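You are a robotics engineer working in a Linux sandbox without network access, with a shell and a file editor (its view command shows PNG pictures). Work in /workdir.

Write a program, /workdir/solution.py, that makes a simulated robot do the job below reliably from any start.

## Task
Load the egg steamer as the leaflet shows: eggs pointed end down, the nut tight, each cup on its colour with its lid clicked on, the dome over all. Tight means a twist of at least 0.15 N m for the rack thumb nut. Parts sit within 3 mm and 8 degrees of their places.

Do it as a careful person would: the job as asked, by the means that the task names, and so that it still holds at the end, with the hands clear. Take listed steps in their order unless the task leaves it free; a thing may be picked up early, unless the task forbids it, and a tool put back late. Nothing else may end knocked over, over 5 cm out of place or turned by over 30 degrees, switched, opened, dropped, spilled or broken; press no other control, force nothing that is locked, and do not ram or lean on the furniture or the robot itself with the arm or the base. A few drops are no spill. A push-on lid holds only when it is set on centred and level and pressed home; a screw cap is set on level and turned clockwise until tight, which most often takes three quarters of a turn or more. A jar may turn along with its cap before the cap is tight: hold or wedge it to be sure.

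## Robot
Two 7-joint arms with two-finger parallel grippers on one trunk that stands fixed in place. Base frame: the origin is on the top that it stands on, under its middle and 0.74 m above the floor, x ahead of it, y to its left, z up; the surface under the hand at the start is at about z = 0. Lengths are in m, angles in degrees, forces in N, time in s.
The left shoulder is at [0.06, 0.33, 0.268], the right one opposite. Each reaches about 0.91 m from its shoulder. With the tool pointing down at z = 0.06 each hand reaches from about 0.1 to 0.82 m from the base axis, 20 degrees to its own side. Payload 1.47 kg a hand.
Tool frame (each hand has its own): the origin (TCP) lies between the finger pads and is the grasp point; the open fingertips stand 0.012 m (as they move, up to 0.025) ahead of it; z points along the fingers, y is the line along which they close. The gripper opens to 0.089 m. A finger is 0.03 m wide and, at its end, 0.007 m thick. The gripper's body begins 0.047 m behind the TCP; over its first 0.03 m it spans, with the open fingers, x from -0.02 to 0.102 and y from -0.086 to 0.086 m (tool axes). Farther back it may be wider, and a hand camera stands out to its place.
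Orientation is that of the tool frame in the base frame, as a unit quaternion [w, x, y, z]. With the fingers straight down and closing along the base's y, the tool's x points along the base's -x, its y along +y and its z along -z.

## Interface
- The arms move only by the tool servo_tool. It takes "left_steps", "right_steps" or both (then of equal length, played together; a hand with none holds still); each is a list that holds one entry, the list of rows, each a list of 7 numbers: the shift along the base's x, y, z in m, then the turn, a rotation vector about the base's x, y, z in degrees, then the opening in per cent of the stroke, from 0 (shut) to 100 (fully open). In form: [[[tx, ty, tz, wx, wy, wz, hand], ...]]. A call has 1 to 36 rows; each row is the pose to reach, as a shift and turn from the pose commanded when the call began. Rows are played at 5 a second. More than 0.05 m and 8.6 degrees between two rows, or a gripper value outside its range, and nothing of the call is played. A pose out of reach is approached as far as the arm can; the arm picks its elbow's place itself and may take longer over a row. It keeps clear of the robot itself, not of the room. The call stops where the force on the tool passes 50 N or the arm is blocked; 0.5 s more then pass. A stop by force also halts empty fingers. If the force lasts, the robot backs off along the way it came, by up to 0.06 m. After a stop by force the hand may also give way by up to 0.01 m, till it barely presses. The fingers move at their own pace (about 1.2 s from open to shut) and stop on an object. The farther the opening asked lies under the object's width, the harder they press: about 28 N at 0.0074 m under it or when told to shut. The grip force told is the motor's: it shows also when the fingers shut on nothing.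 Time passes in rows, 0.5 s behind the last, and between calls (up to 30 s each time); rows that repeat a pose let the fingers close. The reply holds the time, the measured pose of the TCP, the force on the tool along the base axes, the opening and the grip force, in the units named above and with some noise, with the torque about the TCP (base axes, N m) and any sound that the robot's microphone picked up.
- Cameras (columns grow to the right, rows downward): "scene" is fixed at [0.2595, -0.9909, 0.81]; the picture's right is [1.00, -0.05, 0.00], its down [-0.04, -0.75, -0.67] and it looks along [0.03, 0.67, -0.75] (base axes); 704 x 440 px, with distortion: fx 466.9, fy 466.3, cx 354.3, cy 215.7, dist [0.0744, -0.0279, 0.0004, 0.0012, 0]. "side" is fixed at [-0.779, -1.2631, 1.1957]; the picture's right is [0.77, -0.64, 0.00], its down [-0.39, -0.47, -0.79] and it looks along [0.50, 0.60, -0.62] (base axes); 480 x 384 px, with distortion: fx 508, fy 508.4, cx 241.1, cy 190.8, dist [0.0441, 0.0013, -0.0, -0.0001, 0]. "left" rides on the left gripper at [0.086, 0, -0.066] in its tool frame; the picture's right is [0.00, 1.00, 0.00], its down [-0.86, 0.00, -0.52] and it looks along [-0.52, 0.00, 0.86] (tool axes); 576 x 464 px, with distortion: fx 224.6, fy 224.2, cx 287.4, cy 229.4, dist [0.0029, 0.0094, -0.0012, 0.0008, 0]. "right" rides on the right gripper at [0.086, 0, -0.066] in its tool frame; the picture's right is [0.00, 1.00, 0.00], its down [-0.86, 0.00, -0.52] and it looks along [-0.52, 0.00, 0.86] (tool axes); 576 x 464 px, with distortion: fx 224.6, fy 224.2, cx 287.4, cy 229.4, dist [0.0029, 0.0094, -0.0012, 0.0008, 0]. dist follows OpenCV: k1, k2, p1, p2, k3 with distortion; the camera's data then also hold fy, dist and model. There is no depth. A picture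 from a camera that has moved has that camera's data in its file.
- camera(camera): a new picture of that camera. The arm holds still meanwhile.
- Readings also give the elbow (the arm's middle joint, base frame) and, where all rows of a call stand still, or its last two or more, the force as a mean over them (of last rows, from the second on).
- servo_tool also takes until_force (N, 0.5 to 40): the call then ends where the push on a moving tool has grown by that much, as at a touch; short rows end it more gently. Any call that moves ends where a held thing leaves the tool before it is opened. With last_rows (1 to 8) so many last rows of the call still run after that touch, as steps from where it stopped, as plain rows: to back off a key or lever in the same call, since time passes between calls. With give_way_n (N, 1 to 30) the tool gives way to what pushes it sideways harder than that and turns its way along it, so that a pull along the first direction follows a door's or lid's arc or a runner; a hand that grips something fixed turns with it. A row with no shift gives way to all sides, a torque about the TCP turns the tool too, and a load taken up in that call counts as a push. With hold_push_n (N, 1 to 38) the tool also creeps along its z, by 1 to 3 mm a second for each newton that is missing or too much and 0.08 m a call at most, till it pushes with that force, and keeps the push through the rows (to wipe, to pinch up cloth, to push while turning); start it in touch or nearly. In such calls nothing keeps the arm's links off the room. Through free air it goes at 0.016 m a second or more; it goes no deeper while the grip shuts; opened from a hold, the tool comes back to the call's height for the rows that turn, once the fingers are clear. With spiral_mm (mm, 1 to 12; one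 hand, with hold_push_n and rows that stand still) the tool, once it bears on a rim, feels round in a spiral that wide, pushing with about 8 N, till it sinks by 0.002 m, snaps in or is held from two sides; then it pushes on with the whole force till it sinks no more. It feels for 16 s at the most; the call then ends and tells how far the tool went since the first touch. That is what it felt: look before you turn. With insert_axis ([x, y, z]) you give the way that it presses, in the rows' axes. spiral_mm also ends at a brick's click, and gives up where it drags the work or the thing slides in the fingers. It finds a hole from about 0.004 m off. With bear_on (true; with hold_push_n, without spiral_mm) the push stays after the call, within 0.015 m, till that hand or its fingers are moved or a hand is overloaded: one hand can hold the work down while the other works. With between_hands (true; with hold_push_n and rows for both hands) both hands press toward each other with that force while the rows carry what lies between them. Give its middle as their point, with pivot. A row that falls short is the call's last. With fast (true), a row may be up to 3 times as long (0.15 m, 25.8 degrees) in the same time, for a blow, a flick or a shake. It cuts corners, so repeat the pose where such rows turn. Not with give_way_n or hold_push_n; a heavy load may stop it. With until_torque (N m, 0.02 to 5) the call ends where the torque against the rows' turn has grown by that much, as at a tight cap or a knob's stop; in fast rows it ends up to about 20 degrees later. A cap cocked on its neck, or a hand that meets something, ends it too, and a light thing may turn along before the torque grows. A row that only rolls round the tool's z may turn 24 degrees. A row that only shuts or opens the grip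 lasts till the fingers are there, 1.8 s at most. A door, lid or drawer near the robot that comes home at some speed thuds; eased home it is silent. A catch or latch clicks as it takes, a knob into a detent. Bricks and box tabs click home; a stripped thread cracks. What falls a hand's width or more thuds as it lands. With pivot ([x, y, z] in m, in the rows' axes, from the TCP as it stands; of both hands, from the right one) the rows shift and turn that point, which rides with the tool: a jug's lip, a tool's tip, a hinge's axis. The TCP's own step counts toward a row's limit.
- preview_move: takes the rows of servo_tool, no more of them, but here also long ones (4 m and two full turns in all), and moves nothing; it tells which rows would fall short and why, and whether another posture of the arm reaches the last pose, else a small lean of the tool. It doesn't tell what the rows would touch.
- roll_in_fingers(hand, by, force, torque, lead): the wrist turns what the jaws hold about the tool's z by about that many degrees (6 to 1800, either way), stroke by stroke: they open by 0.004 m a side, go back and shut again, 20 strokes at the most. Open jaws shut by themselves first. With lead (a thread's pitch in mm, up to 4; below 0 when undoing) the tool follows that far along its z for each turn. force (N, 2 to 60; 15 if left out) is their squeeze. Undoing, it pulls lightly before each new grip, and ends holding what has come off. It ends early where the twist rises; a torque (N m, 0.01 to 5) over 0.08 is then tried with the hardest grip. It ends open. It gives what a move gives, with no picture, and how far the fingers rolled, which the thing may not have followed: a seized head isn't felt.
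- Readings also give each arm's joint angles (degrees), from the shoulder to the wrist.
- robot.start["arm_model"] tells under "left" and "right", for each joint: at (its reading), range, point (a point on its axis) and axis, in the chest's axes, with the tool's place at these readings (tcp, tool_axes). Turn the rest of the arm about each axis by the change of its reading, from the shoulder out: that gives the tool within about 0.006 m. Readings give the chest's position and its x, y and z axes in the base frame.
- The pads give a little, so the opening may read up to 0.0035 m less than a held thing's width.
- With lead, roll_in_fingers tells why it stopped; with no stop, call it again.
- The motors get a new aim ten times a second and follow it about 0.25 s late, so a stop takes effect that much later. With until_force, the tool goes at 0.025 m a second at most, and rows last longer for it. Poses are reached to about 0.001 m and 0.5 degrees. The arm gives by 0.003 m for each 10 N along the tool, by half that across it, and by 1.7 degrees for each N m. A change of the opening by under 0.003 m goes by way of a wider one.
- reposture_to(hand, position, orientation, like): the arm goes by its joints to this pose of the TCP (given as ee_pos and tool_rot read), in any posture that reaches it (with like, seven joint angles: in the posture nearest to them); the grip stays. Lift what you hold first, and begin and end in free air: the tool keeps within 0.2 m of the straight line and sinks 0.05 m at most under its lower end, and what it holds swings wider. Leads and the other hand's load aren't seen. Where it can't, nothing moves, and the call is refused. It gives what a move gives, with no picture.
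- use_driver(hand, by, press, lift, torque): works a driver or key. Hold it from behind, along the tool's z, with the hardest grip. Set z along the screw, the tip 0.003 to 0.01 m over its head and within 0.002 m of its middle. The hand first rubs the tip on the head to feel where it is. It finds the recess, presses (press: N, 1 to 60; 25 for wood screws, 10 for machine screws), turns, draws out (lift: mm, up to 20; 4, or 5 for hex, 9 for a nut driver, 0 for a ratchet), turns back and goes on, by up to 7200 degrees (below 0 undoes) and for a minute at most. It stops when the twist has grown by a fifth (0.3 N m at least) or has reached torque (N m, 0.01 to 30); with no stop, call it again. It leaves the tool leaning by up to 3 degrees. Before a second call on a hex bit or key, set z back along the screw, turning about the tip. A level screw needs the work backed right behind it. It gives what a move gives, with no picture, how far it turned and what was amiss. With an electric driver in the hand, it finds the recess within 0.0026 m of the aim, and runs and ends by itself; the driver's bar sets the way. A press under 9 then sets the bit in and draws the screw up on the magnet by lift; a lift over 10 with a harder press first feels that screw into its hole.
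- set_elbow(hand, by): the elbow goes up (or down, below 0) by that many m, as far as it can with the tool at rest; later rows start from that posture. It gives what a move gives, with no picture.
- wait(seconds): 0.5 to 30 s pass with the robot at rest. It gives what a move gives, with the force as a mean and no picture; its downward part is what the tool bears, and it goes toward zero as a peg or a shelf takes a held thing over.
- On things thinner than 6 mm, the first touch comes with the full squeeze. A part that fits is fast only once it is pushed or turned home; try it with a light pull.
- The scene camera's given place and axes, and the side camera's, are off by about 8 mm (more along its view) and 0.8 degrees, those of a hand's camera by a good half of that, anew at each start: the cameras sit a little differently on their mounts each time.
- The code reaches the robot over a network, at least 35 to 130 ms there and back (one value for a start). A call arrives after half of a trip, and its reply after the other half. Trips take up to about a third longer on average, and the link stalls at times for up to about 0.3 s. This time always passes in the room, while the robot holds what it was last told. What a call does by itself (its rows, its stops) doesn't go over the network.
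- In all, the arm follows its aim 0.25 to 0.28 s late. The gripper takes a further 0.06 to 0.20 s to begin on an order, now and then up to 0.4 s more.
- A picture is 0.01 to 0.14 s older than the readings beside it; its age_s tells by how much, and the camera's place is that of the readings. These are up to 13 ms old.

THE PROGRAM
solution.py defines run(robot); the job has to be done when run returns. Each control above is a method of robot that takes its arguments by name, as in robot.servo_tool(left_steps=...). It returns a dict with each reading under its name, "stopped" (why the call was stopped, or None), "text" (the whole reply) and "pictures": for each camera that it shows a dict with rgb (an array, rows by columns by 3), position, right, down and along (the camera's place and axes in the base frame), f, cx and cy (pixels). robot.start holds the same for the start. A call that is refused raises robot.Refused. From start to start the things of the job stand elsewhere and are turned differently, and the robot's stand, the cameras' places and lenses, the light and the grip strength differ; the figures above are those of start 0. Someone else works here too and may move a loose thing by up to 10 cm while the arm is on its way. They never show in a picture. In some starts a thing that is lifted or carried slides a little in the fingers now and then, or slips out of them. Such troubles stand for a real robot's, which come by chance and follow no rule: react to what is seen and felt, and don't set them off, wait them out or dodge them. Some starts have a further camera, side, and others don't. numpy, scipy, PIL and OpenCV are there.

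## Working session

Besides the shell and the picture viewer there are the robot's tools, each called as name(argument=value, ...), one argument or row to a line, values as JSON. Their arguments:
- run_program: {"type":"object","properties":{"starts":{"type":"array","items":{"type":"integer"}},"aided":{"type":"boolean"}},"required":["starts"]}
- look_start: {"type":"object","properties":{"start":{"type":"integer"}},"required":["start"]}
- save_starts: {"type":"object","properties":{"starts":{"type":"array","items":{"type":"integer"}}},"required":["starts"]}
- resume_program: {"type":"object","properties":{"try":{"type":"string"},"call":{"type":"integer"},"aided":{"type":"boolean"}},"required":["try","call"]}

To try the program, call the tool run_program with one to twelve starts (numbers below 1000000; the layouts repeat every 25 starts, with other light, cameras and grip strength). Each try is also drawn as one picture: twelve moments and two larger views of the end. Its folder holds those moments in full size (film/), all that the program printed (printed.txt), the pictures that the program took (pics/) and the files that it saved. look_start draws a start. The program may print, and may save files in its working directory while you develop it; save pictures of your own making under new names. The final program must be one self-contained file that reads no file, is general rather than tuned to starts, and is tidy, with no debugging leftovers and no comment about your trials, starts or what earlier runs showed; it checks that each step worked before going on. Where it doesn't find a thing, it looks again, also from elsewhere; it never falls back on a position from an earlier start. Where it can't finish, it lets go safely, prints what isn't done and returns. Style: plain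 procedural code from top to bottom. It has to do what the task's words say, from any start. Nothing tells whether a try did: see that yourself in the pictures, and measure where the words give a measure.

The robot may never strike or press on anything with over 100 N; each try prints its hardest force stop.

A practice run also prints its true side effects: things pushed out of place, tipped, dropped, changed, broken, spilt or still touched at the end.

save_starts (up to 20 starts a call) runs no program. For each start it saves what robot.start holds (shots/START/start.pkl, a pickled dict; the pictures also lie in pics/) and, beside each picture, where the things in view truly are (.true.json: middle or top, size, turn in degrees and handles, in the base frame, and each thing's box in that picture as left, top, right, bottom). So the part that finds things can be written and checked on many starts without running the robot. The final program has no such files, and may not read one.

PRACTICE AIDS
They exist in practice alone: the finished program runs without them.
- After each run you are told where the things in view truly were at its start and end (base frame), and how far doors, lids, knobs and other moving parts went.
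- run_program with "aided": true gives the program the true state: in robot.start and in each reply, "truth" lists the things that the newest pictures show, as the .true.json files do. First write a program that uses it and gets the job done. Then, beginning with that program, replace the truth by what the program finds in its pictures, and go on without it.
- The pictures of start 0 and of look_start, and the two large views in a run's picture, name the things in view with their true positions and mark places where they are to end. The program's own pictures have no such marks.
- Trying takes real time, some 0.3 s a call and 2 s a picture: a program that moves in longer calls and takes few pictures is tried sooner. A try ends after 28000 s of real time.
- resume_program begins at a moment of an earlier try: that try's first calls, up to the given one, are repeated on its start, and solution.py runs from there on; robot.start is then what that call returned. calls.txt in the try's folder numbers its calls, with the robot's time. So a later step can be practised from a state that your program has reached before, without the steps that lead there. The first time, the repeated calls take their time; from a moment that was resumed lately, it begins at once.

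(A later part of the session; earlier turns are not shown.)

```bash
cd /workdir && ls && wc -l src/* && cat build.sh mkinj.sh
```

```text
build.sh
ctx.sh
dev_ba.py
dev_core.py
dev_dims.py
dev_fing.py
dev_plan.py
dev_sec.py
dev_v.py
dv.py
ed.py
geo.py
lib_move.py
mkheld.py
mkinj.sh
mkset.py
pics
runs
shots
solution.py
src
start0
t_askew.py
t_close.py
t_col.py
t_held.py
t_lplan.py
t_lying.py
t_seated.py
t_seated2.py
t_survey.py
t_tier.py
t_tier2.py
t_track.py
tmp
tools_mont.py
tools_view.py
  102 src/a_head.py
  150 src/b_parts.py
  227 src/c_vision.py
   71 src/collect1.py
  184 src/d_find.py
   93 src/e_room.py
  179 src/f_move.py
  162 src/h_plan.py
  217 src/i_look.py
  296 src/j_work.py
   75 src/z_dev.py
   34 src/z_inject.py
 1790 total
#!/bin/bash
cd /workdir/src
python3 - <<'P'
parts = [open(f + '.py').read().strip('\n') for f in 'a_head b_parts c_vision d_find e_room f_move h_plan i_look j_work'.split()]
open('../solution.py', 'w').write('\n\n\n'.join(parts) + '\n')
P
[ "$1" = dev ] && cat z_dev.py >> ../solution.py
cd ..; python3 -c "import ast;ast.parse(open('solution.py').read())"; wc -l solution.py
#!/bin/bash
cd /workdir; ./build.sh dev; cat src/z_inject.py >> solution.py; echo "$1" >> solution.py; python3 -c "import solution"
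```

```bash
cd /workdir && cat src/a_head.py src/b_parts.py src/c_vision.py
```

```text
"""Load the egg steamer as its leaflet shows.

Order of work: egg rack, six eggs, tier post, cup rack, thumb nut, four cups,
four lids, dome. Parts are found by fitting their outlines to the pictures of
the hand cameras. Every part is looked at again before it is gripped, while it
is held and after it is set down.

Lengths are in m and angles in degrees. A hand pose is [x, y, z, yaw, lean]:
yaw is the direction in which the hand's camera stands out, and lean tips the
hand about the line along which its fingers close, camera downward.
"""
import re
from types import SimpleNamespace

import cv2
import numpy as np
from scipy.spatial.transform import Rotation

HANDS = ("left", "right")
OTHER = {"left": "right", "right": "left"}
SHOULDER = {"left": np.array([0.06, 0.33, 0.268]), "right": np.array([0.06, -0.33, 0.268])}
MIRROR = {"left": -1, "right": 1}
PARKED = {"left": (0.6, 75, 0.35, 0, 0), "right": (0.6, -75, 0.32, 0, 0)}
STROKE = 0.089
CAMERA_AT = np.array([0.0864, 0.0, -0.0661])
CAMERA_AXES = np.array([[0.0, -0.8559, -0.5171], [1.0, 0.0, 0.0], [0.0, -0.5171, 0.8559]])
AREA = np.array([[-0.02, -0.82], [0.68, 0.44]])
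# The robot's own trunk and arm columns, as upright cylinders (x, y, radius, bottom, top).
STAND = np.array([[0.0, 0.0, 0.054, 0, 0.06], [0.022, 0.0, 0.04, 0.06, 0.112], [-0.02, 0.0, 0.04, 0.06, 0.112],
                  [-0.07, 0.0, 0.04, 0.06, 0.5]]
                 + [[0.06, y, *rest] for y in (0.33, -0.33)
                    for rest in ((0.063, 0, 0.014), (0.048, 0, 0.16), (0.06, 0.16, 0.33))])
UP = np.array([0.0, 0.0, 1.0, 0.0, 0.0])
BARRED = 100.0

job = SimpleNamespace()


class Trouble(Exception):
    """A step did not go as it should."""


# ---------------------------------------------------------------- geometry

def wrap(angle, period=360):
    return (angle + period / 2) % period - period / 2


def toward(angle):
    a = np.radians(angle)
    return np.stack([np.cos(a), np.sin(a), np.zeros_like(a)], -1)


def bearing(vector):
    return np.degrees(np.arctan2(vector[..., 1], vector[..., 0]))


def flat_length(vector):
    return np.hypot(vector[..., 0], vector[..., 1])


def unit(vector):
    return vector / (np.linalg.norm(vector, axis=-1, keepdims=True) + 1e-12)


def turned(points, angle):
    c, s = np.cos(np.radians(angle)), np.sin(np.radians(angle))
    x, y = c * points[..., 0] - s * points[..., 1], s * points[..., 0] + c * points[..., 1]
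    return np.stack([x, y, points[..., 2] + 0 * x], -1)


def tool_axes(poses):
    """Matrices whose columns are the tool's x, y and z."""
    lean = np.radians(poses[..., 4])
    c, s, zero = np.cos(lean), np.sin(lean), 0 * lean
    columns = [c, zero, -s], [zero, zero - 1, zero], [-s, zero, -c]
    return np.stack([turned(np.stack(column, -1), poses[..., 3]) for column in columns], -1)


def as_pose(at, axes):
    """Hand poses from the tool's places and axes."""
    lean = np.degrees(np.arctan2(-axes[..., 2, 0], -axes[..., 2, 2]))
    return np.stack([*np.moveaxis(at, -1, 0), bearing(axes[..., 1]) + 90, lean], -1)


def to_polar(hand, poses):
    """Poses as radius, heading, height, wrist twist and lean about the hand's shoulder."""
    out = poses[..., :3] - SHOULDER[hand]
    heading = bearing(out)
    twist = wrap(poses[..., 3] - heading)
    return np.stack([flat_length(out), heading, poses[..., 2], twist, poses[..., 4]], -1)


def from_polar(hand, polar):
    radius, heading, z, twist, lean = np.moveaxis(np.asarray(polar, float), -1, 0)
    x, y, _ = np.moveaxis(SHOULDER[hand] + np.asarray(radius)[..., None] * toward(heading), -1, 0)
    return np.stack([x, y, z, heading + twist, lean], -1)


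def grid(*axes):
    return np.stack(np.meshgrid(*axes, indexing="ij"), -1).reshape(-1, len(axes)).astype(float)


# ------------------------------------------------------------------- parts

def lathe(*profile, at=(0, 0, 0)):
    """Points on a round body, from (radius, height) pairs."""
    ring = toward(np.arange(0, 360, 6.0))
    return np.concatenate([ring * radius + at + z * UP[:3] for radius, z in profile])


def block(half_x, half_y, *heights):
    return grid([-half_x, half_x], [-half_y, half_y], heights)


def dots(radius, z, count=8):
    return toward(np.arange(count) * 360 / count) * radius + z * UP[:3]


def shape(edges, solids, marks, period=0, masks_itself=False, **hues):
    """What a part looks like and what room it takes.

    Edges are convex bodies, each with the colour step from outside its outline to inside, and NEAR
    or FAR if only that side of it shows. Solids are upright cylinders (x, y, radius, height) that
    hold the part. At its marks it shows hues within the given ranges. Period is the turn after
    which it looks the same, 0 for a round part.
    """
    return SimpleNamespace(edges=edges, solids=np.array(solids, float), marks=marks, hues=hues,
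                           period=period, masks_itself=masks_itself, radius=solids[0][2])


NEAR, FAR = 1, -1
LIGHT, DARK, ANY = (1, 0, 0), (-1, 0, 0), (0, 0, 0)
RED, NOT_RED, YELLOW, BLUE = (0, 1, 0), (0, -1, 0), (0, 0, 1), (0, -0.4, -0.9)
TINT = {"orange": (0, 0.7, 0.7), "green": (0, -0.7, 0.7)}
GREY = {"red": (-0.09, 0.12), "yellow": (-0.18, 0.2)}
EGG_SEATS, CUP_SEATS = dots(0.0531, 0, 6), turned(dots(0.049, 0, 4), 45)
CUP_COLOURS = ("green", "orange", "green", "orange")
EGG_PROFILE = [(0.0212 * np.sin(a) * (1 + 0.15 * np.cos(a)), 0.0323 + 0.029 * np.cos(a))
               for a in np.linspace(0, np.pi, 25)]

COUNTS = {"egg rack": 1, "base": 1, "cup rack": 1, "dome": 1, "cup": 4, "egg": 6, "post": 1, "nut": 1, "lid": 4}
SHAPES = {
    "base": shape(
        [(lathe((0.0897, 0.011), (0.0897, 0.0387)), RED), (lathe((0.0903, 0.04), (0.0903, 0.0546)), ANY)],
        [(0, 0, 0.09, 0.054), (0, 0, 0.009, 0.078)],
        dots(0.09, 0.025, 24), masks_itself=True, red=(0.5, 2), yellow=(0.1, 0.65)),
    "egg rack": shape(
        [(lathe((radius, 0.0194), at=seat), step)
         for seat in EGG_SEATS for radius, step in ((0.0217, LIGHT), (0.0185, DARK))],
        [(0, 0, 0.078, 0.0042), (0, 0, 0.016, 0.02)] + [(x, y, 0.0217, 0.0194) for x, y, _ in EGG_SEATS],
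        np.r_[dots(0.035, 0.015), dots(0.065, 0.015, 12)], period=60, grain=(0.03, 0.2), **GREY),
    "hub": shape(
        [(block(0.013, 0.0095, 0.02), LIGHT), (block(0.0085, 0.005, 0.016), DARK)], [(0, 0, 0.016, 0.02)], None),
    "egg": shape(
        [(lathe(*EGG_PROFILE), TINT["orange"])],
        [(0, 0, 0.0215, 0.046), (0, 0, 0.02, 0.052), (0, 0, 0.017, 0.057), (0, 0, 0.012, 0.0613)],
        dots(0.015, 0.037), red=(0.3, 0.58), yellow=(0.3, 0.68)),
    "post": shape(
        [(block(0.0128, 0.0091, 0, 0.0475), DARK)],
        [(0, 0, 0.016, 0.048), (0, 0, 0.009, 0.068), (0, 0, 0.005, 0.082)],
        np.r_[dots(0.007, 0.005, 4), dots(0.007, 0.045, 4)], period=180, light=(0, 0.6), **GREY),
    "cup rack": shape(
        [(lathe((0.0276, 0.0043), (0.0276, 0.011), at=seat), TINT[colour])
         for seat, colour in zip(CUP_SEATS, CUP_COLOURS)] + [(lathe((0.077, 0), (0.077, 0.0043)), BLUE)],
        [(0, 0, 0.077, 0.0043), (0, 0, 0.016, 0.02)] + [(x, y, 0.0276, 0.011) for x, y, _ in CUP_SEATS],
        np.r_[dots(0.035, 0.004), dots(0.065, 0.004, 12)], period=180, masks_itself=True,
        red=(-0.35, -0.06), yellow=(-0.6, -0.12)),
    "nut": shape(
        [(lathe((0.0126, 0.0005), (0.0125, 0.0178)), YELLOW), (lathe((0.0125, 0.0178)), (0.5, 0, 0.85))],
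        [(0, 0, 0.0128, 0.018)],
        dots(0.008, 0.014), red=(0.05, 0.38), yellow=(0.5, 1.5)),
    "cup": shape(
        [(lathe((0.0218, 0.001), (0.0232, 0.03)), YELLOW), (lathe((0.0216, 0.03)), LIGHT, NEAR),
         (lathe((0.0213, 0.0267)), LIGHT, FAR)],
        [(0, 0, 0.023, 0.03)],
        dots(0.014, 0.027), red=(-0.03, 0.34), yellow=(0.2, 0.65)),
    "lid": shape(
        [(lathe((0.0265, 0.0103)), LIGHT), (lathe((0.0265, 0), (0.0265, 0.0103)), ANY)], [(0, 0, 0.0265, 0.0103)],
        dots(0.02, 0.0103), light=(1.08, 9), **GREY),
    "dome": shape(
        [(lathe((0.085, 0), (0.085, 0.0082)), (-0.4, 0.9, 0)), (lathe((0.0178, 0.1238), (0.0153, 0.148)), DARK)],
        [(0, 0, 0.085, 0.112), (0, 0, 0.065, 0.124), (0, 0, 0.018, 0.149)],
        dots(0.011, 0.142), light=(0, 0.65), **GREY),
    # For the parts that can topple: the edge that tells one end from the other, and their hues as they lie.
    "lying post": shape(
        [(block(0.0085, 0.005, 0.048, 0.068), DARK)], [(0, 0, 0.016, 0.02)],
        dots(0.006, 0.012), light=(0, 0.6), **GREY),
    "lying nut": shape(
        [(lathe((0.003, 0)), DARK)], [(0, 0, 0.0128, 0.025)],
        dots(0.006, 0.016), red=(0.05, 0.38), yellow=(0.5, 1.5)),
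    "lying cup": shape(
        [(lathe((0.0213, 0.0267)), LIGHT)], [(0, 0, 0.023, 0.045)],
        dots(0.01, 0.03), yellow=(0.3, 2)),
}


def new_thing(kind, at, yaw=0.0):
    return SimpleNamespace(kind=kind, at=np.array(at, float), axes=turned(np.eye(3), yaw).T,
                           colour=None, seat=None, lost=False, done=False)


def moved(things, shift=0.0, turn=(0, 0, 0), centre=0.0):
    """Copies of the things, turned by a rotation vector about the centre and then shifted."""
    turn = Rotation.from_rotvec(turn, degrees=True).as_matrix()
    copies = [SimpleNamespace(**vars(thing)) for thing in things]
    for thing in copies:
        thing.at, thing.axes = centre + turn @ (thing.at - centre) + shift, turn @ thing.axes
    return copies


def known(without=None):
    """The things whose places are known. What is in the steamer is lost along with the base."""
    return [thing for thing in job.things
            if not (thing.lost or thing.seat and job.base.lost or thing is without)]


def yaw_of(thing):
    return float(bearing(thing.axes[:, 0]))


def tilt_of(thing, up=UP[:3]):
    return np.degrees(np.arccos(min(1, thing.axes[:, 2] @ up)))


def middle_of(thing):
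    return thing.at + thing.axes[:, 2] * SHAPES[thing.kind].edges[0][0][:, 2].mean()


def solids_of(things):
    """Upright cylinders (x, y, radius, bottom, top) that hold these things."""
    rows = [np.empty((0, 5))]
    for thing in things:
        x, y, radius, height = SHAPES[thing.kind].solids.T
        middles = thing.at + np.column_stack([x, y, height / 2]) @ thing.axes.T
        sine, cosine = flat_length(thing.axes[:, 2]), abs(thing.axes[2, 2])
        half = height / 2 * cosine + radius * sine
        rows.append(np.column_stack([middles[:, :2], radius + height / 2 * sine, middles[:, 2:] + np.c_[-half, half]]))
    return np.concatenate(rows)


def fingertip(opening):
    """How far the fingertips stand ahead of the TCP."""
    return np.sqrt(0.055**2 - (opening / 2 - 0.009)**2) - 0.030


def finger_sections(opening):
    """Cross-sections (z, half width, inner y, outer y) of one finger, from its tip back."""
    sections = np.array([(0, 13, 0, 7), (-16, 15, 0, 7), (-18, 15, 0, 12), (-40, 15, 0, 13),
                         (-48, 17, 0, 22), (-62, 19, 0, 44), (-85, 19, 0, 44)]) / 1000
    return sections + [fingertip(opening), 0, opening / 2, opening / 2]


# ------------------------------------------------------------------ vision

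def make_view(hand, picture, opening):
    """A picture as brightness, redness and yellowness, with the pose it was taken from."""
    u, _, vt = np.linalg.svd(np.array([picture["right"], picture["down"], picture["along"]]).T)
    view = SimpleNamespace(hand=hand, lens=picture, frame=u @ vt, position=np.array(picture["position"]))
    view.tool = view.frame @ CAMERA_AXES.T
    view.tcp = view.position - view.tool @ CAMERA_AT
    mix = np.array([[1 / 3, 1, 0.5], [1 / 3, -1, 0.5], [1 / 3, 0, -1]])
    colour = (picture["rgb"] * job.balance[hand]) @ mix
    view.colour = cv2.GaussianBlur(colour.astype(np.float32), (0, 0), 0.6)
    view.hues = hues_of(view.colour)
    aim_view(view)
    view.free = np.zeros(colour.shape[:2], np.uint8)
    view.free[4:385, 4:-4] = 1
    sections = finger_sections(opening)
    for side in (-1, 1):
        corners = np.stack([grid([-x, x], [side * inner, side * outer], [z]) for z, x, inner, outer in sections])
        spots = pixels(view, view.tcp + corners @ view.tool.T).astype(np.int32)
        for k in range(len(sections) - 1):
            cv2.fillConvexPoly(view.free, cv2.convexHull(spots[k:k + 2].reshape(-1, 2)), 0)
    view.free = cv2.erode(view.free, np.ones((7, 7), np.uint8))
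    return view


def hues_of(colour):
    """Measures of each pixel that do not hang on the strength of the light."""
    bright = colour[..., 0] + 10
    small = cv2.resize(np.clip(bright * 0.7, 1, 255).astype(np.uint8), None, fx=0.25, fy=0.25)
    around = cv2.resize(cv2.medianBlur(small, 41), bright.shape[::-1]) / np.float32(0.7)
    grain = cv2.blur(np.abs(bright / cv2.blur(bright, (9, 9)) - 1), (9, 9))
    return {"light": bright / around, "red": colour[..., 1] / bright, "yellow": colour[..., 2] / bright, "grain": grain}


def aim_view(view):
    """Place the camera as its measured mount says."""
    mount = job.mount[view.hand]
    view.eye = view.position + view.frame @ mount[:3]
    view.axes = view.frame @ Rotation.from_rotvec(mount[3:], degrees=True).as_matrix()


def pixels(view, points):
    local = (points - view.eye) @ view.axes
    x, y = np.moveaxis(np.clip(local[..., :2] / np.maximum(local[..., 2:], 1e-3), -3, 3), -1, 0)
    k1, k2, p1, p2, k3 = view.lens["dist"]
    r2 = x * x + y * y
    swell = 1 + r2 * (k1 + r2 * (k2 + r2 * k3))
    u = x * swell + 2 * p1 * x * y + p2 * (r2 + 2 * x * x)
    v = y * swell + 2 * p2 * x * y + p1 * (r2 + 2 * y * y)
    return np.stack([view.lens["cx"] + view.lens["f"] * u, view.lens["cy"] + view.lens["fy"] * v], -1)


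def sample(image, spots, method=cv2.INTER_LINEAR):
    flat = spots.reshape(-1, 2).astype(np.float32)
    padded = np.resize(flat, (len(flat) // 512 + 1, 512, 2)) if len(flat) else np.zeros((1, 1, 2), np.float32)
    values = cv2.remap(image, padded, None, method).reshape(-1, *image.shape[2:])
    return values[:len(flat)].reshape(spots.shape[:-1] + image.shape[2:])


def hidden(points, eye, solids):
    """Which points lie behind or in one of these cylinders, as seen from the eye."""
    ray = (eye - points)[:, None]
    to_axis = solids[:, :2] - points[:, None, :2]
    rise = np.where(np.abs(ray[..., 2]) < 1e-6, 1e-6, ray[..., 2])
    ends = np.sort([(solids[:, k] - points[:, 2:]) / rise for k in (3, 4)], axis=0)
    first, last = np.maximum(ends[0], 0), np.minimum(ends[1], 1)
    nearest = (to_axis * ray[..., :2]).sum(-1) / ((ray[..., :2]**2).sum(-1) + 1e-12)
    miss = to_axis - ray[..., :2] * np.clip(nearest, first, last)[..., None]
    return ((first < last) & (flat_length(miss) < solids[:, 2])).any(1)


def outline(view, thing, others=(), spacing=2.5):
    """The thing's outline as the camera should see it: points, inward normals and colour steps.

    The normals are one pixel long, and longer where a pixel covers less than 0.8 mm.
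    """
    form, rows = SHAPES[thing.kind], []
    for body, step, *facing in form.edges[:1] if tilt_of(thing) > 45 else form.edges:
        points = thing.at + body @ thing.axes.T
        spots = pixels(view, points)
        order = cv2.convexHull(spots.astype(np.float32), returnPoints=False)[:, 0]
        order = np.r_[order, order[0]]
        sides = np.diff(spots[order], axis=0)
        along = np.r_[0, np.cumsum(flat_length(sides) + 1e-9)]
        count = int(np.clip(along[-1] / spacing, 12, 120))
        marks = (np.arange(count) + 0.5) * along[-1] / count
        side = np.searchsorted(along, marks) - 1
        share = ((marks - along[side]) / np.diff(along)[side])[:, None]
        rim = points[order[side]] * (1 - share) + points[order[side + 1]] * share
        nearness = unit(rim - points.mean(0)) @ toward(bearing(view.eye - thing.at))
        shown = nearness * sum(facing) > -0.01 + 0.3 * len(facing)
        rows.append(np.column_stack([rim, unit(sides[side, ::-1] * [-1, 1]), np.tile(step, (count, 1))])[shown])
    rows = np.concatenate(rows)
    screens = np.concatenate([STAND, solids_of(others) + [0, 0, 0.001, 0, -0.001]])
    if form.masks_itself:
        screens = np.concatenate([screens, solids_of([thing]) - [0, 0, 0.002, 0, 0.001]])
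    seen = sample(view.free, pixels(view, rows[:, :3]), cv2.INTER_NEAREST) > 0
    seen &= ~hidden(rows[:, :3], view.eye, screens)
    stretch = np.clip(0.0008 * view.lens["f"] / np.linalg.norm(rows[seen, :3] - view.eye, axis=1), 1, 2.5)
    return SimpleNamespace(points=rows[seen, :3], normals=rows[seen, 3:5] * stretch[:, None], steps=rows[seen, 5:],
                           count=int(seen.sum()), share=seen.mean())


def step_size(change, steps):
    """How much of a colour change runs the expected way."""
    return np.where(steps.any(-1), (change * steps).sum(-1), np.linalg.norm(change, axis=-1))


def edge_gaps(view, line, reach):
    """For each outline point: how many pixels inward the picture's edge lies, and if there is one."""
    offsets = np.arange(-reach - 1.5, reach + 1.51, 0.5)
    tangents = line.normals[:, ::-1] * [1, -1]
    spots = pixels(view, line.points)[:, None] + line.normals[:, None] * offsets[:, None]
    strips = [sample(view.colour, spots + k * tangents[:, None], cv2.INTER_CUBIC) for k in (-1, 0, 1)]
    profile = sum(strips) / 3
    change = profile[:, 2:] - profile[:, :-2]
    rise = step_size(change, line.steps[:, None])
    across = np.abs(step_size(strips[2] - strips[0], line.steps[:, None]))[:, 2:-2] / 2
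    straight = across < 0.6 * rise[:, 1:-1]
    rise = np.hypot(rise, 0.5 * change[..., 0]) * np.clip(rise / 2, 0, 1)
    before, peak, after = rise[:, :-2], rise[:, 1:-1], rise[:, 2:]
    offsets = offsets[2:-2]
    merit = np.where((peak >= before) & (peak > after) & (peak > 2) & straight,
                     peak * np.exp(-0.5 * (offsets / reach)**2), 0)
    best = np.arange(len(merit)), merit.argmax(1)
    shift = 0.25 * (before[best] - after[best]) / np.minimum(before[best] - 2 * peak[best] + after[best], -1e-6)
    return offsets[best[1]] + np.clip(shift, -0.25, 0.25), merit[best] > 0


def edge_rates(view, line, centre):
    """Pixels that each outline point moves inward for a shift and a turn about the centre."""
    travels = pixels(view, line.points[:, None] + 1e-5 * np.eye(3)) - pixels(view, line.points)[:, None]
    rates = (travels * line.normals[:, None]).sum(-1) / (line.normals**2).sum(1, keepdims=True) / 1e-5
    return np.column_stack([rates, np.radians(np.cross(line.points - centre, rates))])


def solve(rates, gaps, drift, reach, trust=1.0):
    """Robust least squares for a step of unknowns that have a spread of 1 and have drifted so far."""
    step = np.zeros(len(drift))
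    for scale in np.geomspace(reach, max(0.4, reach / 5), 5):
        weights = trust / (1 + ((gaps - rates @ step) / scale)**2)**2 / (4 * scale**2)
        normal = rates.T @ (rates * weights[:, None]) + np.eye(len(drift))
        step = np.linalg.solve(normal, rates.T @ (gaps * weights) - drift)
    return step


def slack(x=0.0, y=0.0, z=0.0, roll=0.0, pitch=0.0, yaw=0.0, heading=0.0):
    """How far a fit may move a thing, along and about axes turned to this heading."""
    return np.kron(np.eye(2), turned(np.eye(3), heading).T) * [x, y, z, roll, pitch, yaw]


def fit(things, views, freedom, others=(), centre=None, wide=False):
    """Move the things as one body until their outlines lie on the pictures' edges, sought narrowly or widely.

    Returns moved copies, the share of the visible outline that matches and the share that is visible.
    """
    centre = things[0].at if centre is None else centre
    drift = np.zeros(6)
    for reach in (6.5,) * wide + (4, 2.5, 1.5, 1.5):
        rates, gaps, count, share = [np.empty((0, 6))], [np.empty(0)], 0, 0.0
        for view in views:
            for thing in things:
                line = outline(view, thing, [t for t in things if t is not thing] + list(others))
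                gap, found = edge_gaps(view, line, reach)
                rates.append(edge_rates(view, line, centre)[found] @ freedom)
                gaps.append(gap[found])
                count, share = count + line.count, max(share, line.share)
        rates, gaps = np.concatenate(rates), np.concatenate(gaps)
        step = solve(rates, gaps, drift, reach, trust=min(1, 40 / (len(gaps) + 1)))
        drift += step
        things = moved(things, *np.split(freedom @ step, 2), centre)
    return things, (np.abs(gaps - rates @ step) < 0.8).sum() / (count + 6), share


def best_fit(options, views, freedom, others=(), centre=None, wide=False):
    """Fit several guesses at the same things. The first one stands unless another matches clearly better."""
    fits = [fit(things, views, freedom, others, centre, wide) for things in options]
    return max(fits, key=lambda result: result[1] + 0.12 * (result is fits[0]))


def match_score(view, thing, shifts, others=()):
    """How well the outline, moved by each of these shifts, runs along the right colour steps."""
    line = outline(view, thing, others, spacing=5)
    spots = pixels(view, line.points + shifts[:, None])
    change = sample(view.colour, spots + 1.3 * line.normals) - sample(view.colour, spots - 1.3 * line.normals)
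    return np.tanh(step_size(change, line.steps) / 10).sum(1) / (line.count + 4)


def search(guesses, views, radius, others=(), ways=np.eye(3)[:2]):
    """The guess at a thing that best matches the pictures, shifted along these ways to where it does."""
    pitch = 1.3 * min(np.linalg.norm(guesses[0].at - view.eye) / view.lens["f"] for view in views)
    pitch = max(pitch, 0.0022 if len(ways) == 3 else 0.001)
    line = np.arange(-(radius // pitch), radius // pitch + 1) * pitch
    shifts = grid(*[line] * len(ways)) @ ways
    scores = np.array([sum(match_score(view, guess, shifts, others) for view in views) for guess in guesses])
    best, shift = np.unravel_index(scores.argmax(), scores.shape)
    return moved([guesses[best]], shifts[shift])


def calibrate(hand, landmark, views):
    """Measure how the hand's camera sits on its mount from several pictures of one thing."""
    others, sightings = known(landmark), []
    for view in views:
        guesses = [new_thing(landmark.kind, landmark.at, yaw_of(landmark) + turn) for turn in (-4, 0, 4)]
        start = search(guesses, [view], 0.02, others)
        (guess,), match, share = fit(start, [view], slack(0.01, 0.01, 0.01, 1, 1, 3), others)
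        if match > 0.6 and share > 0.5:
            line = outline(view, guess, others)
            gap, found = edge_gaps(view, line, 1.5)
            spots = pixels(view, line.points) + line.normals * gap[:, None]
            sightings.append((view, (line.points[found] - guess.at) @ guess.axes, line.normals[found], spots[found]))
    spread, freedom = np.array([0.004, 0.004, 0.008, 0.5, 0.5, 0.5]), slack(0.02, 0.02, yaw=10)
    for reach in (20, 5, 1.5) if sightings else ():
        rates, gaps = [], []
        for view, body, normals, spots in sightings:
            line = SimpleNamespace(points=landmark.at + body @ landmark.axes.T, normals=normals)
            by_camera = -edge_rates(view, line, view.eye) @ np.kron(np.eye(2), view.frame) * spread
            rates.append(np.column_stack([by_camera, edge_rates(view, line, landmark.at) @ freedom]))
            gaps.append(((spots - pixels(view, line.points)) * normals).sum(1) / (normals**2).sum(1))
        step = solve(np.concatenate(rates), np.concatenate(gaps), np.r_[job.mount[hand] / spread, np.zeros(6)], reach)
        job.mount[hand] = job.mount[hand] + step[:6] * spread
        adopt(landmark, *moved([landmark], *np.split(freedom @ step[6:], 2), landmark.at))
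        for view in views:
            aim_view(view)
    return len(sightings) >= 3 and np.mean(np.abs(np.concatenate(gaps) - np.concatenate(rates) @ step) < 0.8) > 0.8
```

```bash
cd /workdir && cat src/d_find.py src/e_room.py src/f_move.py
```

```text
def hue_score(view, kind, spots):
    """For a thing of this kind at each spot: the share of its marks that show its hues."""
    form, cue = SHAPES[kind], view.free.astype(np.float32)
    for name, (low, high) in form.hues.items():
        cue *= (view.hues[name] > low) & (view.hues[name] < high)
    return sample(cue, pixels(view, spots[..., None, :] + form.marks)).mean(-1)


def overlaps(thing, others):
    return any(flat_length(thing.at - other.at) < SHAPES[thing.kind].radius + SHAPES[other.kind].radius - 0.006
               for other in others)


def on_table(spots):
    """Which spots lie in the working area and off the robot's own feet."""
    feet = STAND[STAND[:, 3] == 0]
    clear = (flat_length(spots[..., None, :2] - feet[:, :2]) > feet[:, 2]).all(-1)
    return clear & ((spots[..., :2] > AREA[0]) & (spots[..., :2] < AREA[1])).all(-1)


def level_slack(kind, spread=0.01):
    return slack(spread, spread, yaw=8 if SHAPES[kind].period else 0)


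def likely_spots(kind, views, others, around=None):
    """Vacant spots on the table where the pictures show the hues of this kind of thing."""
    low, high = AREA if around is None else (around[:2] - 0.22, around[:2] + 0.22)
    radius, xs, ys = SHAPES[kind].radius, np.arange(low[0], high[0], 0.005), np.arange(low[1], high[1], 0.005)
    spots = grid(xs, ys, [0]).reshape(len(xs), len(ys), 3)
    votes = 0
    for view in views:
        score = hue_score(view, kind, spots)
        votes += np.maximum(cv2.GaussianBlur(score, (0, 0), 0.5 + radius * 15)
                            - 0.8 * cv2.GaussianBlur(score, (0, 0), 2 + radius * 200), 0)
    votes *= on_table(spots)
    for other in others:
        votes *= flat_length(spots - other.at) > radius + SHAPES[other.kind].radius - 0.012
    for x, y, size, _, _ in job.tray if "post" in kind else ():
        votes *= flat_length(spots - [x, y, 0]) > size
    peaks = votes == cv2.dilate(votes, np.ones([2 * int(radius / 0.005) + 1] * 2, np.uint8))
    peaks &= votes > (0.03 if kind == "base" else 0.25)
    return spots[peaks][np.argsort(-votes[peaks])][:4 if radius > 0.05 else 60]


def find(kind, views, others):
    """Things of this kind that stand on the table beside the others, the surest first."""
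    form, found = SHAPES[kind], []
    yaws = np.arange(0, form.period or 1, 5 if form.period == 60 else 12)
    for spot in likely_spots(kind, views, others):
        shares = np.array([outline(view, new_thing(kind, spot), others, spacing=8).share for view in views])
        merits = shares * [hue_score(view, kind, spot) / np.linalg.norm(spot - view.eye) for view in views]
        seeing = [view for view, share in zip(views, shares) if share > 0.2]
        best = [views[k] for k in np.argsort(-merits)[:4] if merits[k] > 0]
        for group in [best] * bool(best and form.period and job.calibrated) + [[view] for view in best[:2]]:
            start = search([new_thing(kind, spot, yaw) for yaw in yaws], group, 0.007 + 0.2 * form.radius, others)
            (guess,), match, share = fit(start, group, level_slack(kind), others)
            if match > 0.45 and share > 0.2:
                (guess,), match, _ = fit([guess], seeing if job.calibrated else group, level_slack(kind), others)
                hue = max(hue_score(view, kind, guess.at) for view in seeing + group)
                if match > 0.4 and on_table(guess.at) and hue > (0.08 if kind == "base" else 0.5):
                    found.append((match * shares.sum() / (shares.sum() + 0.5), guess))
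                    break
    kept = []
    for _, guess in sorted(found, key=lambda pair: -pair[0]):
        if not overlaps(guess, kept + list(others)):
            kept.append(guess)
    return kept


def stances(thing, spot, lying):
    """Guesses at how a thing may stand or lie at a spot, each with its middle as high as if it stood."""
    period, upright = SHAPES[thing.kind].period, new_thing(thing.kind, spot)
    if lying:
        angles = grid(range(0, 360, 20), (65, 90) if thing.kind == "egg" else (87,), (0, 90) if period else (0,))
    else:
        tilts = {"egg": (20, 40), "cup": (10,), "lid": (10,)}.get(thing.kind, ())
        angles = np.r_[grid(yaw_of(thing) + np.arange(-12, 13, 6 if period else 30), [0], [0]),
                       grid(range(0, 360, 24), tilts, [0])]
    return [moved([upright], 0, turn, middle_of(upright))[0]
            for turn in Rotation.from_euler("ZYZ", angles, degrees=True).as_rotvec(degrees=True)]


def lying_forms(thing):
    return [kind for kind in SHAPES if kind == "lying " + thing.kind]


def settle_ends(thing, views):
    """The lying thing, turned end for end if the pictures show its telling end on the other side."""
    options, scores = [thing, *moved([thing], 0, (0, 0, 180), middle_of(thing))], []
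    for option in options:
        end = SimpleNamespace(kind="lying " + thing.kind, at=option.at, axes=option.axes)
        facing = [unit(view.eye - middle_of(end)) @ unit(middle_of(end) - middle_of(option)) for view in views]
        matches = [match_score(view, end, grid(*[[-0.001, 0, 0.001]] * 3)).max() for view in views]
        scores.append(np.clip(np.array(facing) - 0.15, 0, None) @ (np.array(matches) - 0.3))
    return options[int(np.argmax(scores))]


def find_askew(thing, views, spots):
    """The thing, in whatever way it stands or lies near one of these spots, and how well it matches."""
    others, best, freedom = known(thing), (thing, 0), slack(0.004, 0.004, 0.004, 25, 25, 10)
    cases = [(spot, False) for spot in spots]
    cases += [(spot, True) for spot in spots if thing.kind == "egg" or lying_forms(thing) and spot[2] < 0.03]
    for spot, lying in cases:
        (guess,) = search(stances(thing, spot, lying), views, 0.016, others, np.eye(3))
        (guess,), match, share = fit([guess], views, freedom, others, middle_of(guess), wide=True)
        if tilt_of(guess) < 4 and abs(guess.at[2]) < 0.004:
            level = new_thing(thing.kind, guess.at * [1, 1, 0], yaw_of(guess))
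            (guess,), match, share = fit([level], views, level_slack(thing.kind), others)
        if tilt_of(guess) > 45 and lying_forms(thing):
            (guess,), match, share = fit([settle_ends(guess, views)], views, freedom, others, middle_of(guess))
            match -= 0.12
        if match > best[1] and share > 0.3:
            best = guess, match
        if best[1] > 0.7:
            break
    return best


def settle_hub(rack, views):
    """Turn the egg rack by sixths until its oblong hub lies as the pictures show it."""
    options = [new_thing("hub", rack.at, yaw_of(rack) + turn) for turn in (0, 60, 120)]
    scores = [sum(match_score(view, hub, np.zeros((1, 3)))[0] / np.linalg.norm(view.eye - hub.at)**2 for view in views)
              for hub in options]
    rack.axes = options[int(np.argmax(scores))].axes


def settle_rings(rack, views):
    """Turn the cup rack by a quarter if its orange rings show where the green ones were thought to be."""
    rings = rack.at + (CUP_SEATS[:, None] + dots(0.026, 0.01, 24)) @ rack.axes.T
    redness = sum(sample(view.hues["red"] * view.free, pixels(view, rings)).sum(1) for view in views)
    if redness @ [1 if colour == "green" else -1 for colour in CUP_COLOURS] > 0:
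        rack.axes = turned(rack.axes.T, 90).T


def wall_redness(thing, view, radius, heights, count):
    """Redness at each angle round a thing's wall, and whether the camera sees the wall there."""
    points = thing.at + np.stack([dots(radius, z, count) for z in heights]) @ thing.axes.T
    screens = np.concatenate([STAND, solids_of(known(thing))])
    spots = pixels(view, points)
    seen = sample(view.free, spots, cv2.INTER_NEAREST).all(0) & ~hidden(points[0], view.eye, screens)
    seen &= (unit(view.eye - points[0]) * (dots(1, 0, count) @ thing.axes.T)).sum(1) > 0.15
    return sample(view.hues["red"], spots).mean(0), seen


def cup_colour(cup, views):
    walls = [wall_redness(cup, view, 0.022, (0.012, 0.02), 24) for view in views]
    redness = np.concatenate([red[seen] for red, seen in walls])
    if len(redness) >= 3:
        return "orange" if np.median(redness) > 0.08 else "green"
    return None


def panel_bearing(base, view):
    """The angle round the base at which the black panel lies in its red band, if the picture shows an end of it."""
    red, seen = wall_redness(base, view, 0.0902, (0.027, 0.03), 720)
    merit, ends = 0, 0
    for side in (-1, 1):
        inward = (np.arange(720)[:, None] + side * np.arange(46, 14, -1)) % 720
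        outside, inside = red[inward[:, :7]].mean(1), red[inward[:, 7:14]].mean(1)
        shown = seen[inward].all(1)
        merit += np.where(shown, outside - inside - 0.17, 0)
        ends += shown & (outside - inside > 0.25) & (red[inward[:, 7:]].mean(1) < 0.33)
    merit = merit * (ends > 0)
    return merit.argmax() / 2 if merit.max() > 0.08 else None


def sighting(thing, view):
    """The thing as the picture shows it near its last place, how well it matches and how much of it shows."""
    others = known(thing)
    options = [[thing], search([thing], [view], 0.008, others)]
    (guess,), match, share = best_fit(options, [view], level_slack(thing.kind, 0.002), others)
    return guess, match, share


def fit_held(thing, view):
    """Where the picture shows a thing in the fingers, in which it may have slid up or down and swung a little."""
    options = [[thing], search([thing], [view], 0.01, ways=UP[None, :3])]
    swing, yaw = (1.5, 1) if "rack" in thing.kind else (0.5, 0)
    freedom = slack(0.0005, 0.0005, 0.002, 0.5, swing, yaw, bearing(view.tool[:, 1]) + 90)
    (guess,), match, _ = best_fit(options, [view], freedom, centre=view.tcp + 0.015 * view.tool[:, 2])
    return guess, match



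# ---------------------------------------------------------- room and reach

def slab(low, high, spacing):
    """Points on the faces of a box."""
    points = grid(*[np.linspace(a, b, int(np.ceil((b - a) / spacing)) + 1) for a, b in zip(low, high)])
    return points[(np.isclose(points, low) | np.isclose(points, high)).any(1)]


def hand_points(opening):
    """Points on the skin of the fingers, the gripper's body and the camera, in the tool frame."""
    sections = finger_sections(opening)
    levels = np.sort(np.r_[sections[:, 0], sections[0, 0] - [0.005, 0.01, 0.023, 0.029, 0.035, 0.055, 0.073]])
    rims = []
    for z, x, inner, outer in np.column_stack([np.interp(levels, sections[::-1, 0], column[::-1])
                                               for column in sections.T]):
        rims.append(grid(np.linspace(-x, x, 5), [-outer, -inner, inner, outer], [z]))
    body = [slab((-x, -y, z), (x, y, z), 0.02) for z, x, y in
            ((-0.047, 0.02, 0.04), (-0.07, 0.038, 0.055), (-0.09, 0.04, 0.058), (-0.11, 0.04, 0.06))]
    wrist = [dots(radius, z, 12) for z, radius in ((-0.13, 0.058), (-0.16, 0.055), (-0.2, 0.05), (-0.25, 0.06))]
    camera = [slab((0.066, -0.019, -0.088), (0.106, 0.019, -0.045), 0.012),
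              grid([0.055], [-0.015, 0.015], [-0.095, -0.11])]
    return np.concatenate(rims + body + wrist + camera)


def obstacles(without=None):
    return np.concatenate([STAND, job.tray, solids_of(known(without))])


def clearance(points, poses, solids):
    """For each pose: the least distance from these tool points to the cylinders, and their least height.

    The room behind the racks, where the leaflet leans, counts as taken, and so does the table
    for all that lies behind the fingers.
    """
    axes = tool_axes(poses).astype(np.float32)
    x, y, z = (axes[:, k] @ points.T.astype(np.float32) + poses[:, k, None].astype(np.float32) for k in range(3))
    behind = np.maximum(np.maximum(job.far_edge + 0.25 * z - x, z - 0.29), -0.2 - y)
    least, lowest = np.minimum(behind, z + (points[:, 2] > -0.04) - 0.006).min(1, initial=0.03), z.min(1)
    spread = np.array([np.min(each, axis=0, initial=9) for each in (x, y, z, -x, -y)]).T
    for cx, cy, radius, _, top in solids.astype(np.float32):
        near = (spread < np.array([cx + radius, cy + radius, top, radius - cx, radius - cy]) + 0.03).all(1)
        if near.any():
            gaps = np.maximum(np.sqrt((x[:, near] - cx)**2 + (y[:, near] - cy)**2) - radius, z[:, near] - top)
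            least = np.minimum(least, gaps.min(1))
    return least, lowest


def arm_shape(hand, poses):
    """Distance from shoulder to wrist, bend of the wrist and roll of the forearm, with the elbow up."""
    axis = tool_axes(poses)[..., 2]
    hinge = poses[..., :3] - 0.2468 * axis - SHOULDER[hand]
    forearm = toward(bearing(hinge))
    for _ in range(4):
        wrist = hinge - 0.076 * unit(forearm - axis * (forearm * axis).sum(-1, keepdims=True))
        span = np.linalg.norm(wrist, axis=-1)
        bend = np.arccos(np.clip((span**2 + 0.3512**2 - 0.2977**2) / (2 * span * 0.3512), -1, 1))
        slope = np.arctan2(wrist[..., 2], flat_length(wrist)) - bend - np.radians(12.75)
        forearm = toward(bearing(wrist)) * np.cos(slope)[..., None] + np.sin(slope)[..., None] * UP[:3]
    side = toward(bearing(wrist) + 90)
    roll = np.arctan2((axis * side).sum(-1), (axis * np.cross(side, forearm)).sum(-1))
    return span, np.degrees(np.arccos((forearm * axis).sum(-1))), np.degrees(np.abs(roll))


def column_room(hand, poses):
    """How far the hand stays outside the room that the robot keeps free round its arms' columns."""
    axes = tool_axes(poses).swapaxes(-1, -2)
    hull = np.r_[[(0.086, 0, -0.07)], dots(1, 0) * [0.035, 0.06, 0] - [0, 0, 0.1], dots(0.025, -0.25)]
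    body, fingers = (poses[..., None, :3] + points @ axes for points in (hull, grid([0], [-0.044, 0.044], [0])))
    housing = SHOULDER[OTHER[hand]] + 0.06 * toward(PARKED[OTHER[hand]][1] - MIRROR[hand] * 97.0)
    gaps = [flat_length(body - SHOULDER[hand]) - 0.102, flat_length(body - SHOULDER[OTHER[hand]]) - 0.127,
            flat_length(body - housing) - 0.102 + (body[..., 2] < 0.19)]
    gaps += [flat_length(fingers - shoulder - [0.012, 0, 0]) - 0.094 for shoulder in SHOULDER.values()]
    return np.concatenate(gaps, -1).min(-1)


def strain(hand, poses):
    """0 where the arm holds these poses with ease, 1 at the limit of its reach, its joints or its room."""
    span, bend, roll = arm_shape(hand, poses)
    twist = np.abs(to_polar(hand, poses)[..., 3])
    return np.max([0 * span, (span - 0.54) / 0.075, (0.2 - span) / 0.075, (40 - bend) / 17, (roll - 50) / 40,
                   (twist - 90) / 50, 1 - column_room(hand, poses) / 0.05], axis=0)


def strain_cost(hand, poses):
    effort = strain(hand, poses)
    return np.where(effort > 1, BARRED * effort, effort**2 + effort**12)


def squeeze_cost(gaps, wanted):
    return 2 * np.clip(1 - gaps / wanted, 0, None)**2 + np.where(gaps < 0.001, BARRED * (1 - gaps / 0.02), 0)


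# ------------------------------------------------------------------ motion

def command(name, **arguments):
    """Call a control of the robot and keep its readings. Returns why it stopped, if it did."""
    job.reading = getattr(job.robot, name)(**arguments)
    job.heard += " ".join(re.findall(r"heard: .*", job.reading["text"]))
    return job.reading["stopped"] or ""


def tool_frame(hand):
    w, x, y, z = job.reading[hand + "_tool_rot"]
    return np.array(job.reading[hand + "_ee_pos"]), Rotation.from_quat([x, y, z, w]).as_matrix()


def pose_of(hand):
    return as_pose(*tool_frame(hand))


def play(hand, poses, **options):
    """Take the hand through these poses. Returns whether a touch ended the move."""
    while len(poses):
        count = min(36, np.sum(np.abs(poses[:, 3] - poses[0, 3]) < 150))
        at, axes = tool_frame(hand)
        turns = Rotation.from_matrix(tool_axes(poses[:count]) @ axes.T).as_rotvec(degrees=True)
        rows = np.column_stack([poses[:count, :3] - at, turns, np.full(count, 100 * job.opening[hand] / STROKE)])
        stopped = command("servo_tool", **{hand + "_steps": [rows.tolist()]}, **options)
        if job.load and (job.reading[job.load.hand + "_opening"] < job.load.least_width or "left the tool" in stopped):
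            thing = release()
            thing.at, thing.lost = thing.at * [1, 1, 0], True
            raise Trouble("it slipped out of the fingers")
        if "as much as was asked" in stopped or "hold_push_n" in options:
            return True
        miss = pose_of(hand) - poses[count - 1]
        if stopped or np.linalg.norm(miss[:3]) > 0.012 or np.abs(wrap(miss[3:])).max() > 3:
            raise Trouble(stopped or "the arm fell short of its aim")
        poses = poses[count:]
    return False


def set_fingers(hand, opening):
    job.opening[hand] = opening
    command("servo_tool", **{hand + "_steps": [[[0, 0, 0, 0, 0, 0, 100 * opening / STROKE]]]})


def feel_to(hand, goal, force=5, step=0.004):
    """Go slowly and straight to a pose near by. Returns whether a touch ended the move."""
    start = pose_of(hand)
    way = np.r_[goal[:3] - start[:3], wrap(goal[3:] - start[3:])]
    count = int(max(np.linalg.norm(way[:3]) / step, np.abs(way[3:]).max() / 2)) + 1
    return play(hand, start + way * np.arange(1, count + 1)[:, None] / count, until_force=force)


def home_in(hand, goal):
    """Take out what is left of the arm's error at a pose."""
    for _ in range(3):
        if np.linalg.norm(pose_of(hand)[:3] - goal[:3]) > 0.0007:
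            play(hand, goal[None])


def leg(hand, start, end, straight=False):
    """Poses between two polar poses, round the shoulder or straight, with a gentle start and stop."""
    first, last = from_polar(hand, start), from_polar(hand, end)
    way = end - start
    length = np.linalg.norm([way[0], way[2], np.radians(way[1]) * max(start[0], end[0])])
    rows = max(length / 0.04, np.hypot(way[1] + way[3], way[4]) / 7.5)
    if rows < 0.02:
        return np.empty((0, 5))
    share = np.linspace(0, 1, int(1.5 * rows) + 3)[1:, None]
    share = share**2 * (3 - 2 * share)
    return first + (last - first) * share if straight else from_polar(hand, start + way * share)


def slowed(hand, poses):
    """The same way in the short steps that suit a loaded hand, shortest up and down."""
    start = pose_of(hand)
    start[3] = poses[0, 3] + wrap(start[3] - poses[0, 3])
    poses = np.vstack([start, poses])
    steps = np.diff(poses, axis=0)
    rows = np.r_[0, np.cumsum(np.maximum(np.hypot(flat_length(steps) / 0.022, steps[:, 2] / 0.006), 1))]
    ticks = np.linspace(0, rows[-1], int(rows[-1]) + 2)[1:]
    return np.column_stack([np.interp(ticks, rows, column) for column in poses.T])


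def hazard(hand, poses, points, solids):
    """What it costs to pass these poses: time, strain, nearness to things and flying lower than they stand."""
    gaps, lowest = clearance(points, poses, solids)
    loose = solids[len(STAND):]
    near = flat_length(poses[:, None, :2] - loose[:, :2]) < loose[:, 2] + 0.14
    unseen = solids_of([thing for thing in job.things if thing.lost or thing.seat and job.base.lost])
    headroom = lowest - (near * loose[:, 4]).max(1, initial=unseen[:, 4].max(initial=0))
    return 0.1 + strain_cost(hand, poses) + 4 * squeeze_cost(gaps, 0.02) + 0.5 * np.clip(1 - headroom / 0.025, 0, 2)


def cheapest(hand, routes, points, solids):
    """Of these lists of polar poses, the cost, the legs and the end of the one that is best to follow."""
    best = np.inf, [], None
    for stops, straight in routes:
        legs = [leg(hand, a, b, straight) for a, b in zip(stops, stops[1:])]
        legs = [poses for poses in legs if len(poses)]
        cost = sum(0.3 + hazard(hand, poses, points, solids).sum() for poses in legs)
        if cost < best[0]:
            best = cost, legs, stops
    return best


def ways_up(polar, height):
    """Ways from a polar pose up to a height: straight, or by a step away from or toward the shoulder."""
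    rise = max(height - polar[2], 0)
    ways = [[polar, polar + UP * rise]]
    shifts = np.outer((0.07, 0.14) if polar[0] < 0.35 else (-0.07,), [1, 0, 0, 0, 0])
    for shift in shifts if rise else ():
        for first in [0 * UP, shift] + [0.04 * UP] * int(rise > 0.04):
            ways.append([polar, polar + first, polar + UP * rise + shift])
    return [(stops, False) for stops in ways]


def route(hand, start, end, points, solids):
    """The legs of a good way from one polar pose to another: up, across and down."""
    routes = []
    for height in np.arange(min(start[2], end[2]), 0.37, 0.03):
        out, back = (cheapest(hand, ways_up(polar, height), points, solids)[2] for polar in (start, end))
        routes += [(out + back[::-1], straight) for straight in (False, True)]
    return cheapest(hand, routes, points, solids)[1]


def travel(hand, goal):
    """Go to a pose by a way that is clear for the hand and for what it holds."""
    points, solids = hand_points(job.opening[hand]), obstacles()
    loaded = job.load and job.load.hand == hand
    if loaded:
        points, solids = np.concatenate([points, job.load.points]), obstacles(job.load.thing)
    start = to_polar(hand, pose_of(hand))
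    wrist = job.reading[hand + "_joint angles"][6] * -MIRROR[hand]
    start[3] = wrist + wrap(start[3] - wrist)
    legs = route(hand, start, to_polar(hand, goal), points, solids)
    gaps, _ = clearance(points, np.concatenate([pose_of(hand)[None], goal[None], *legs]), solids)
    if gaps.min() < min(0.002, gaps[:2].min() - 0.002):
        raise Trouble("there is no clear way")
    for poses in legs:
        play(hand, slowed(hand, poses) if loaded else poses)
        raise_elbow(hand)


def raise_elbow(hand):
    """Bring the elbow back up if it has drifted to the side."""
    elbow, tool = (np.array(job.reading[hand + name]) - SHOULDER[hand] for name in ("_elbow", "_ee_pos"))
    wrist = tool - 0.2468 * tool_frame(hand)[1][:, 2]
    if abs(elbow @ toward(bearing(wrist) + 90)) > 0.09:
        command("set_elbow", hand=hand, by=0.3)


def arm_roll(hand):
    """How far the upper arm or the forearm has rolled out of the plain elbow-up posture."""
    return np.abs(job.reading[hand + "_joint angles"])[[2, 4]].max()


def park(hand):
    """Swing the arm out to its own side and unwind it. High up, it goes by its joints if the wrist is wound up."""
    pose = from_polar(hand, PARKED[hand])
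    try:
        if np.linalg.norm(pose_of(hand)[:3] - pose[:3]) > 0.02:
            travel(hand, pose)
    except Trouble:
        if pose_of(hand)[2] < 0.28 or arm_roll(hand) < 90:
            raise
    if arm_roll(hand) > 15:
        x, y, z, w = Rotation.from_matrix(tool_axes(pose)).as_quat().tolist()
        command("reposture_to", hand=hand, position=pose[:3].tolist(), orientation=[w, x, y, z],
                like=[MIRROR[hand] * PARKED[hand][1], 25, 0, 70, 0, 90, 0])


def take_turn(hand, opening):
    """Get the other hand out of the way, so that this one can work."""
    park(OTHER[hand])
    if arm_roll(hand) > 90:
        park(hand)
    job.hand, job.opening[hand] = hand, opening
```

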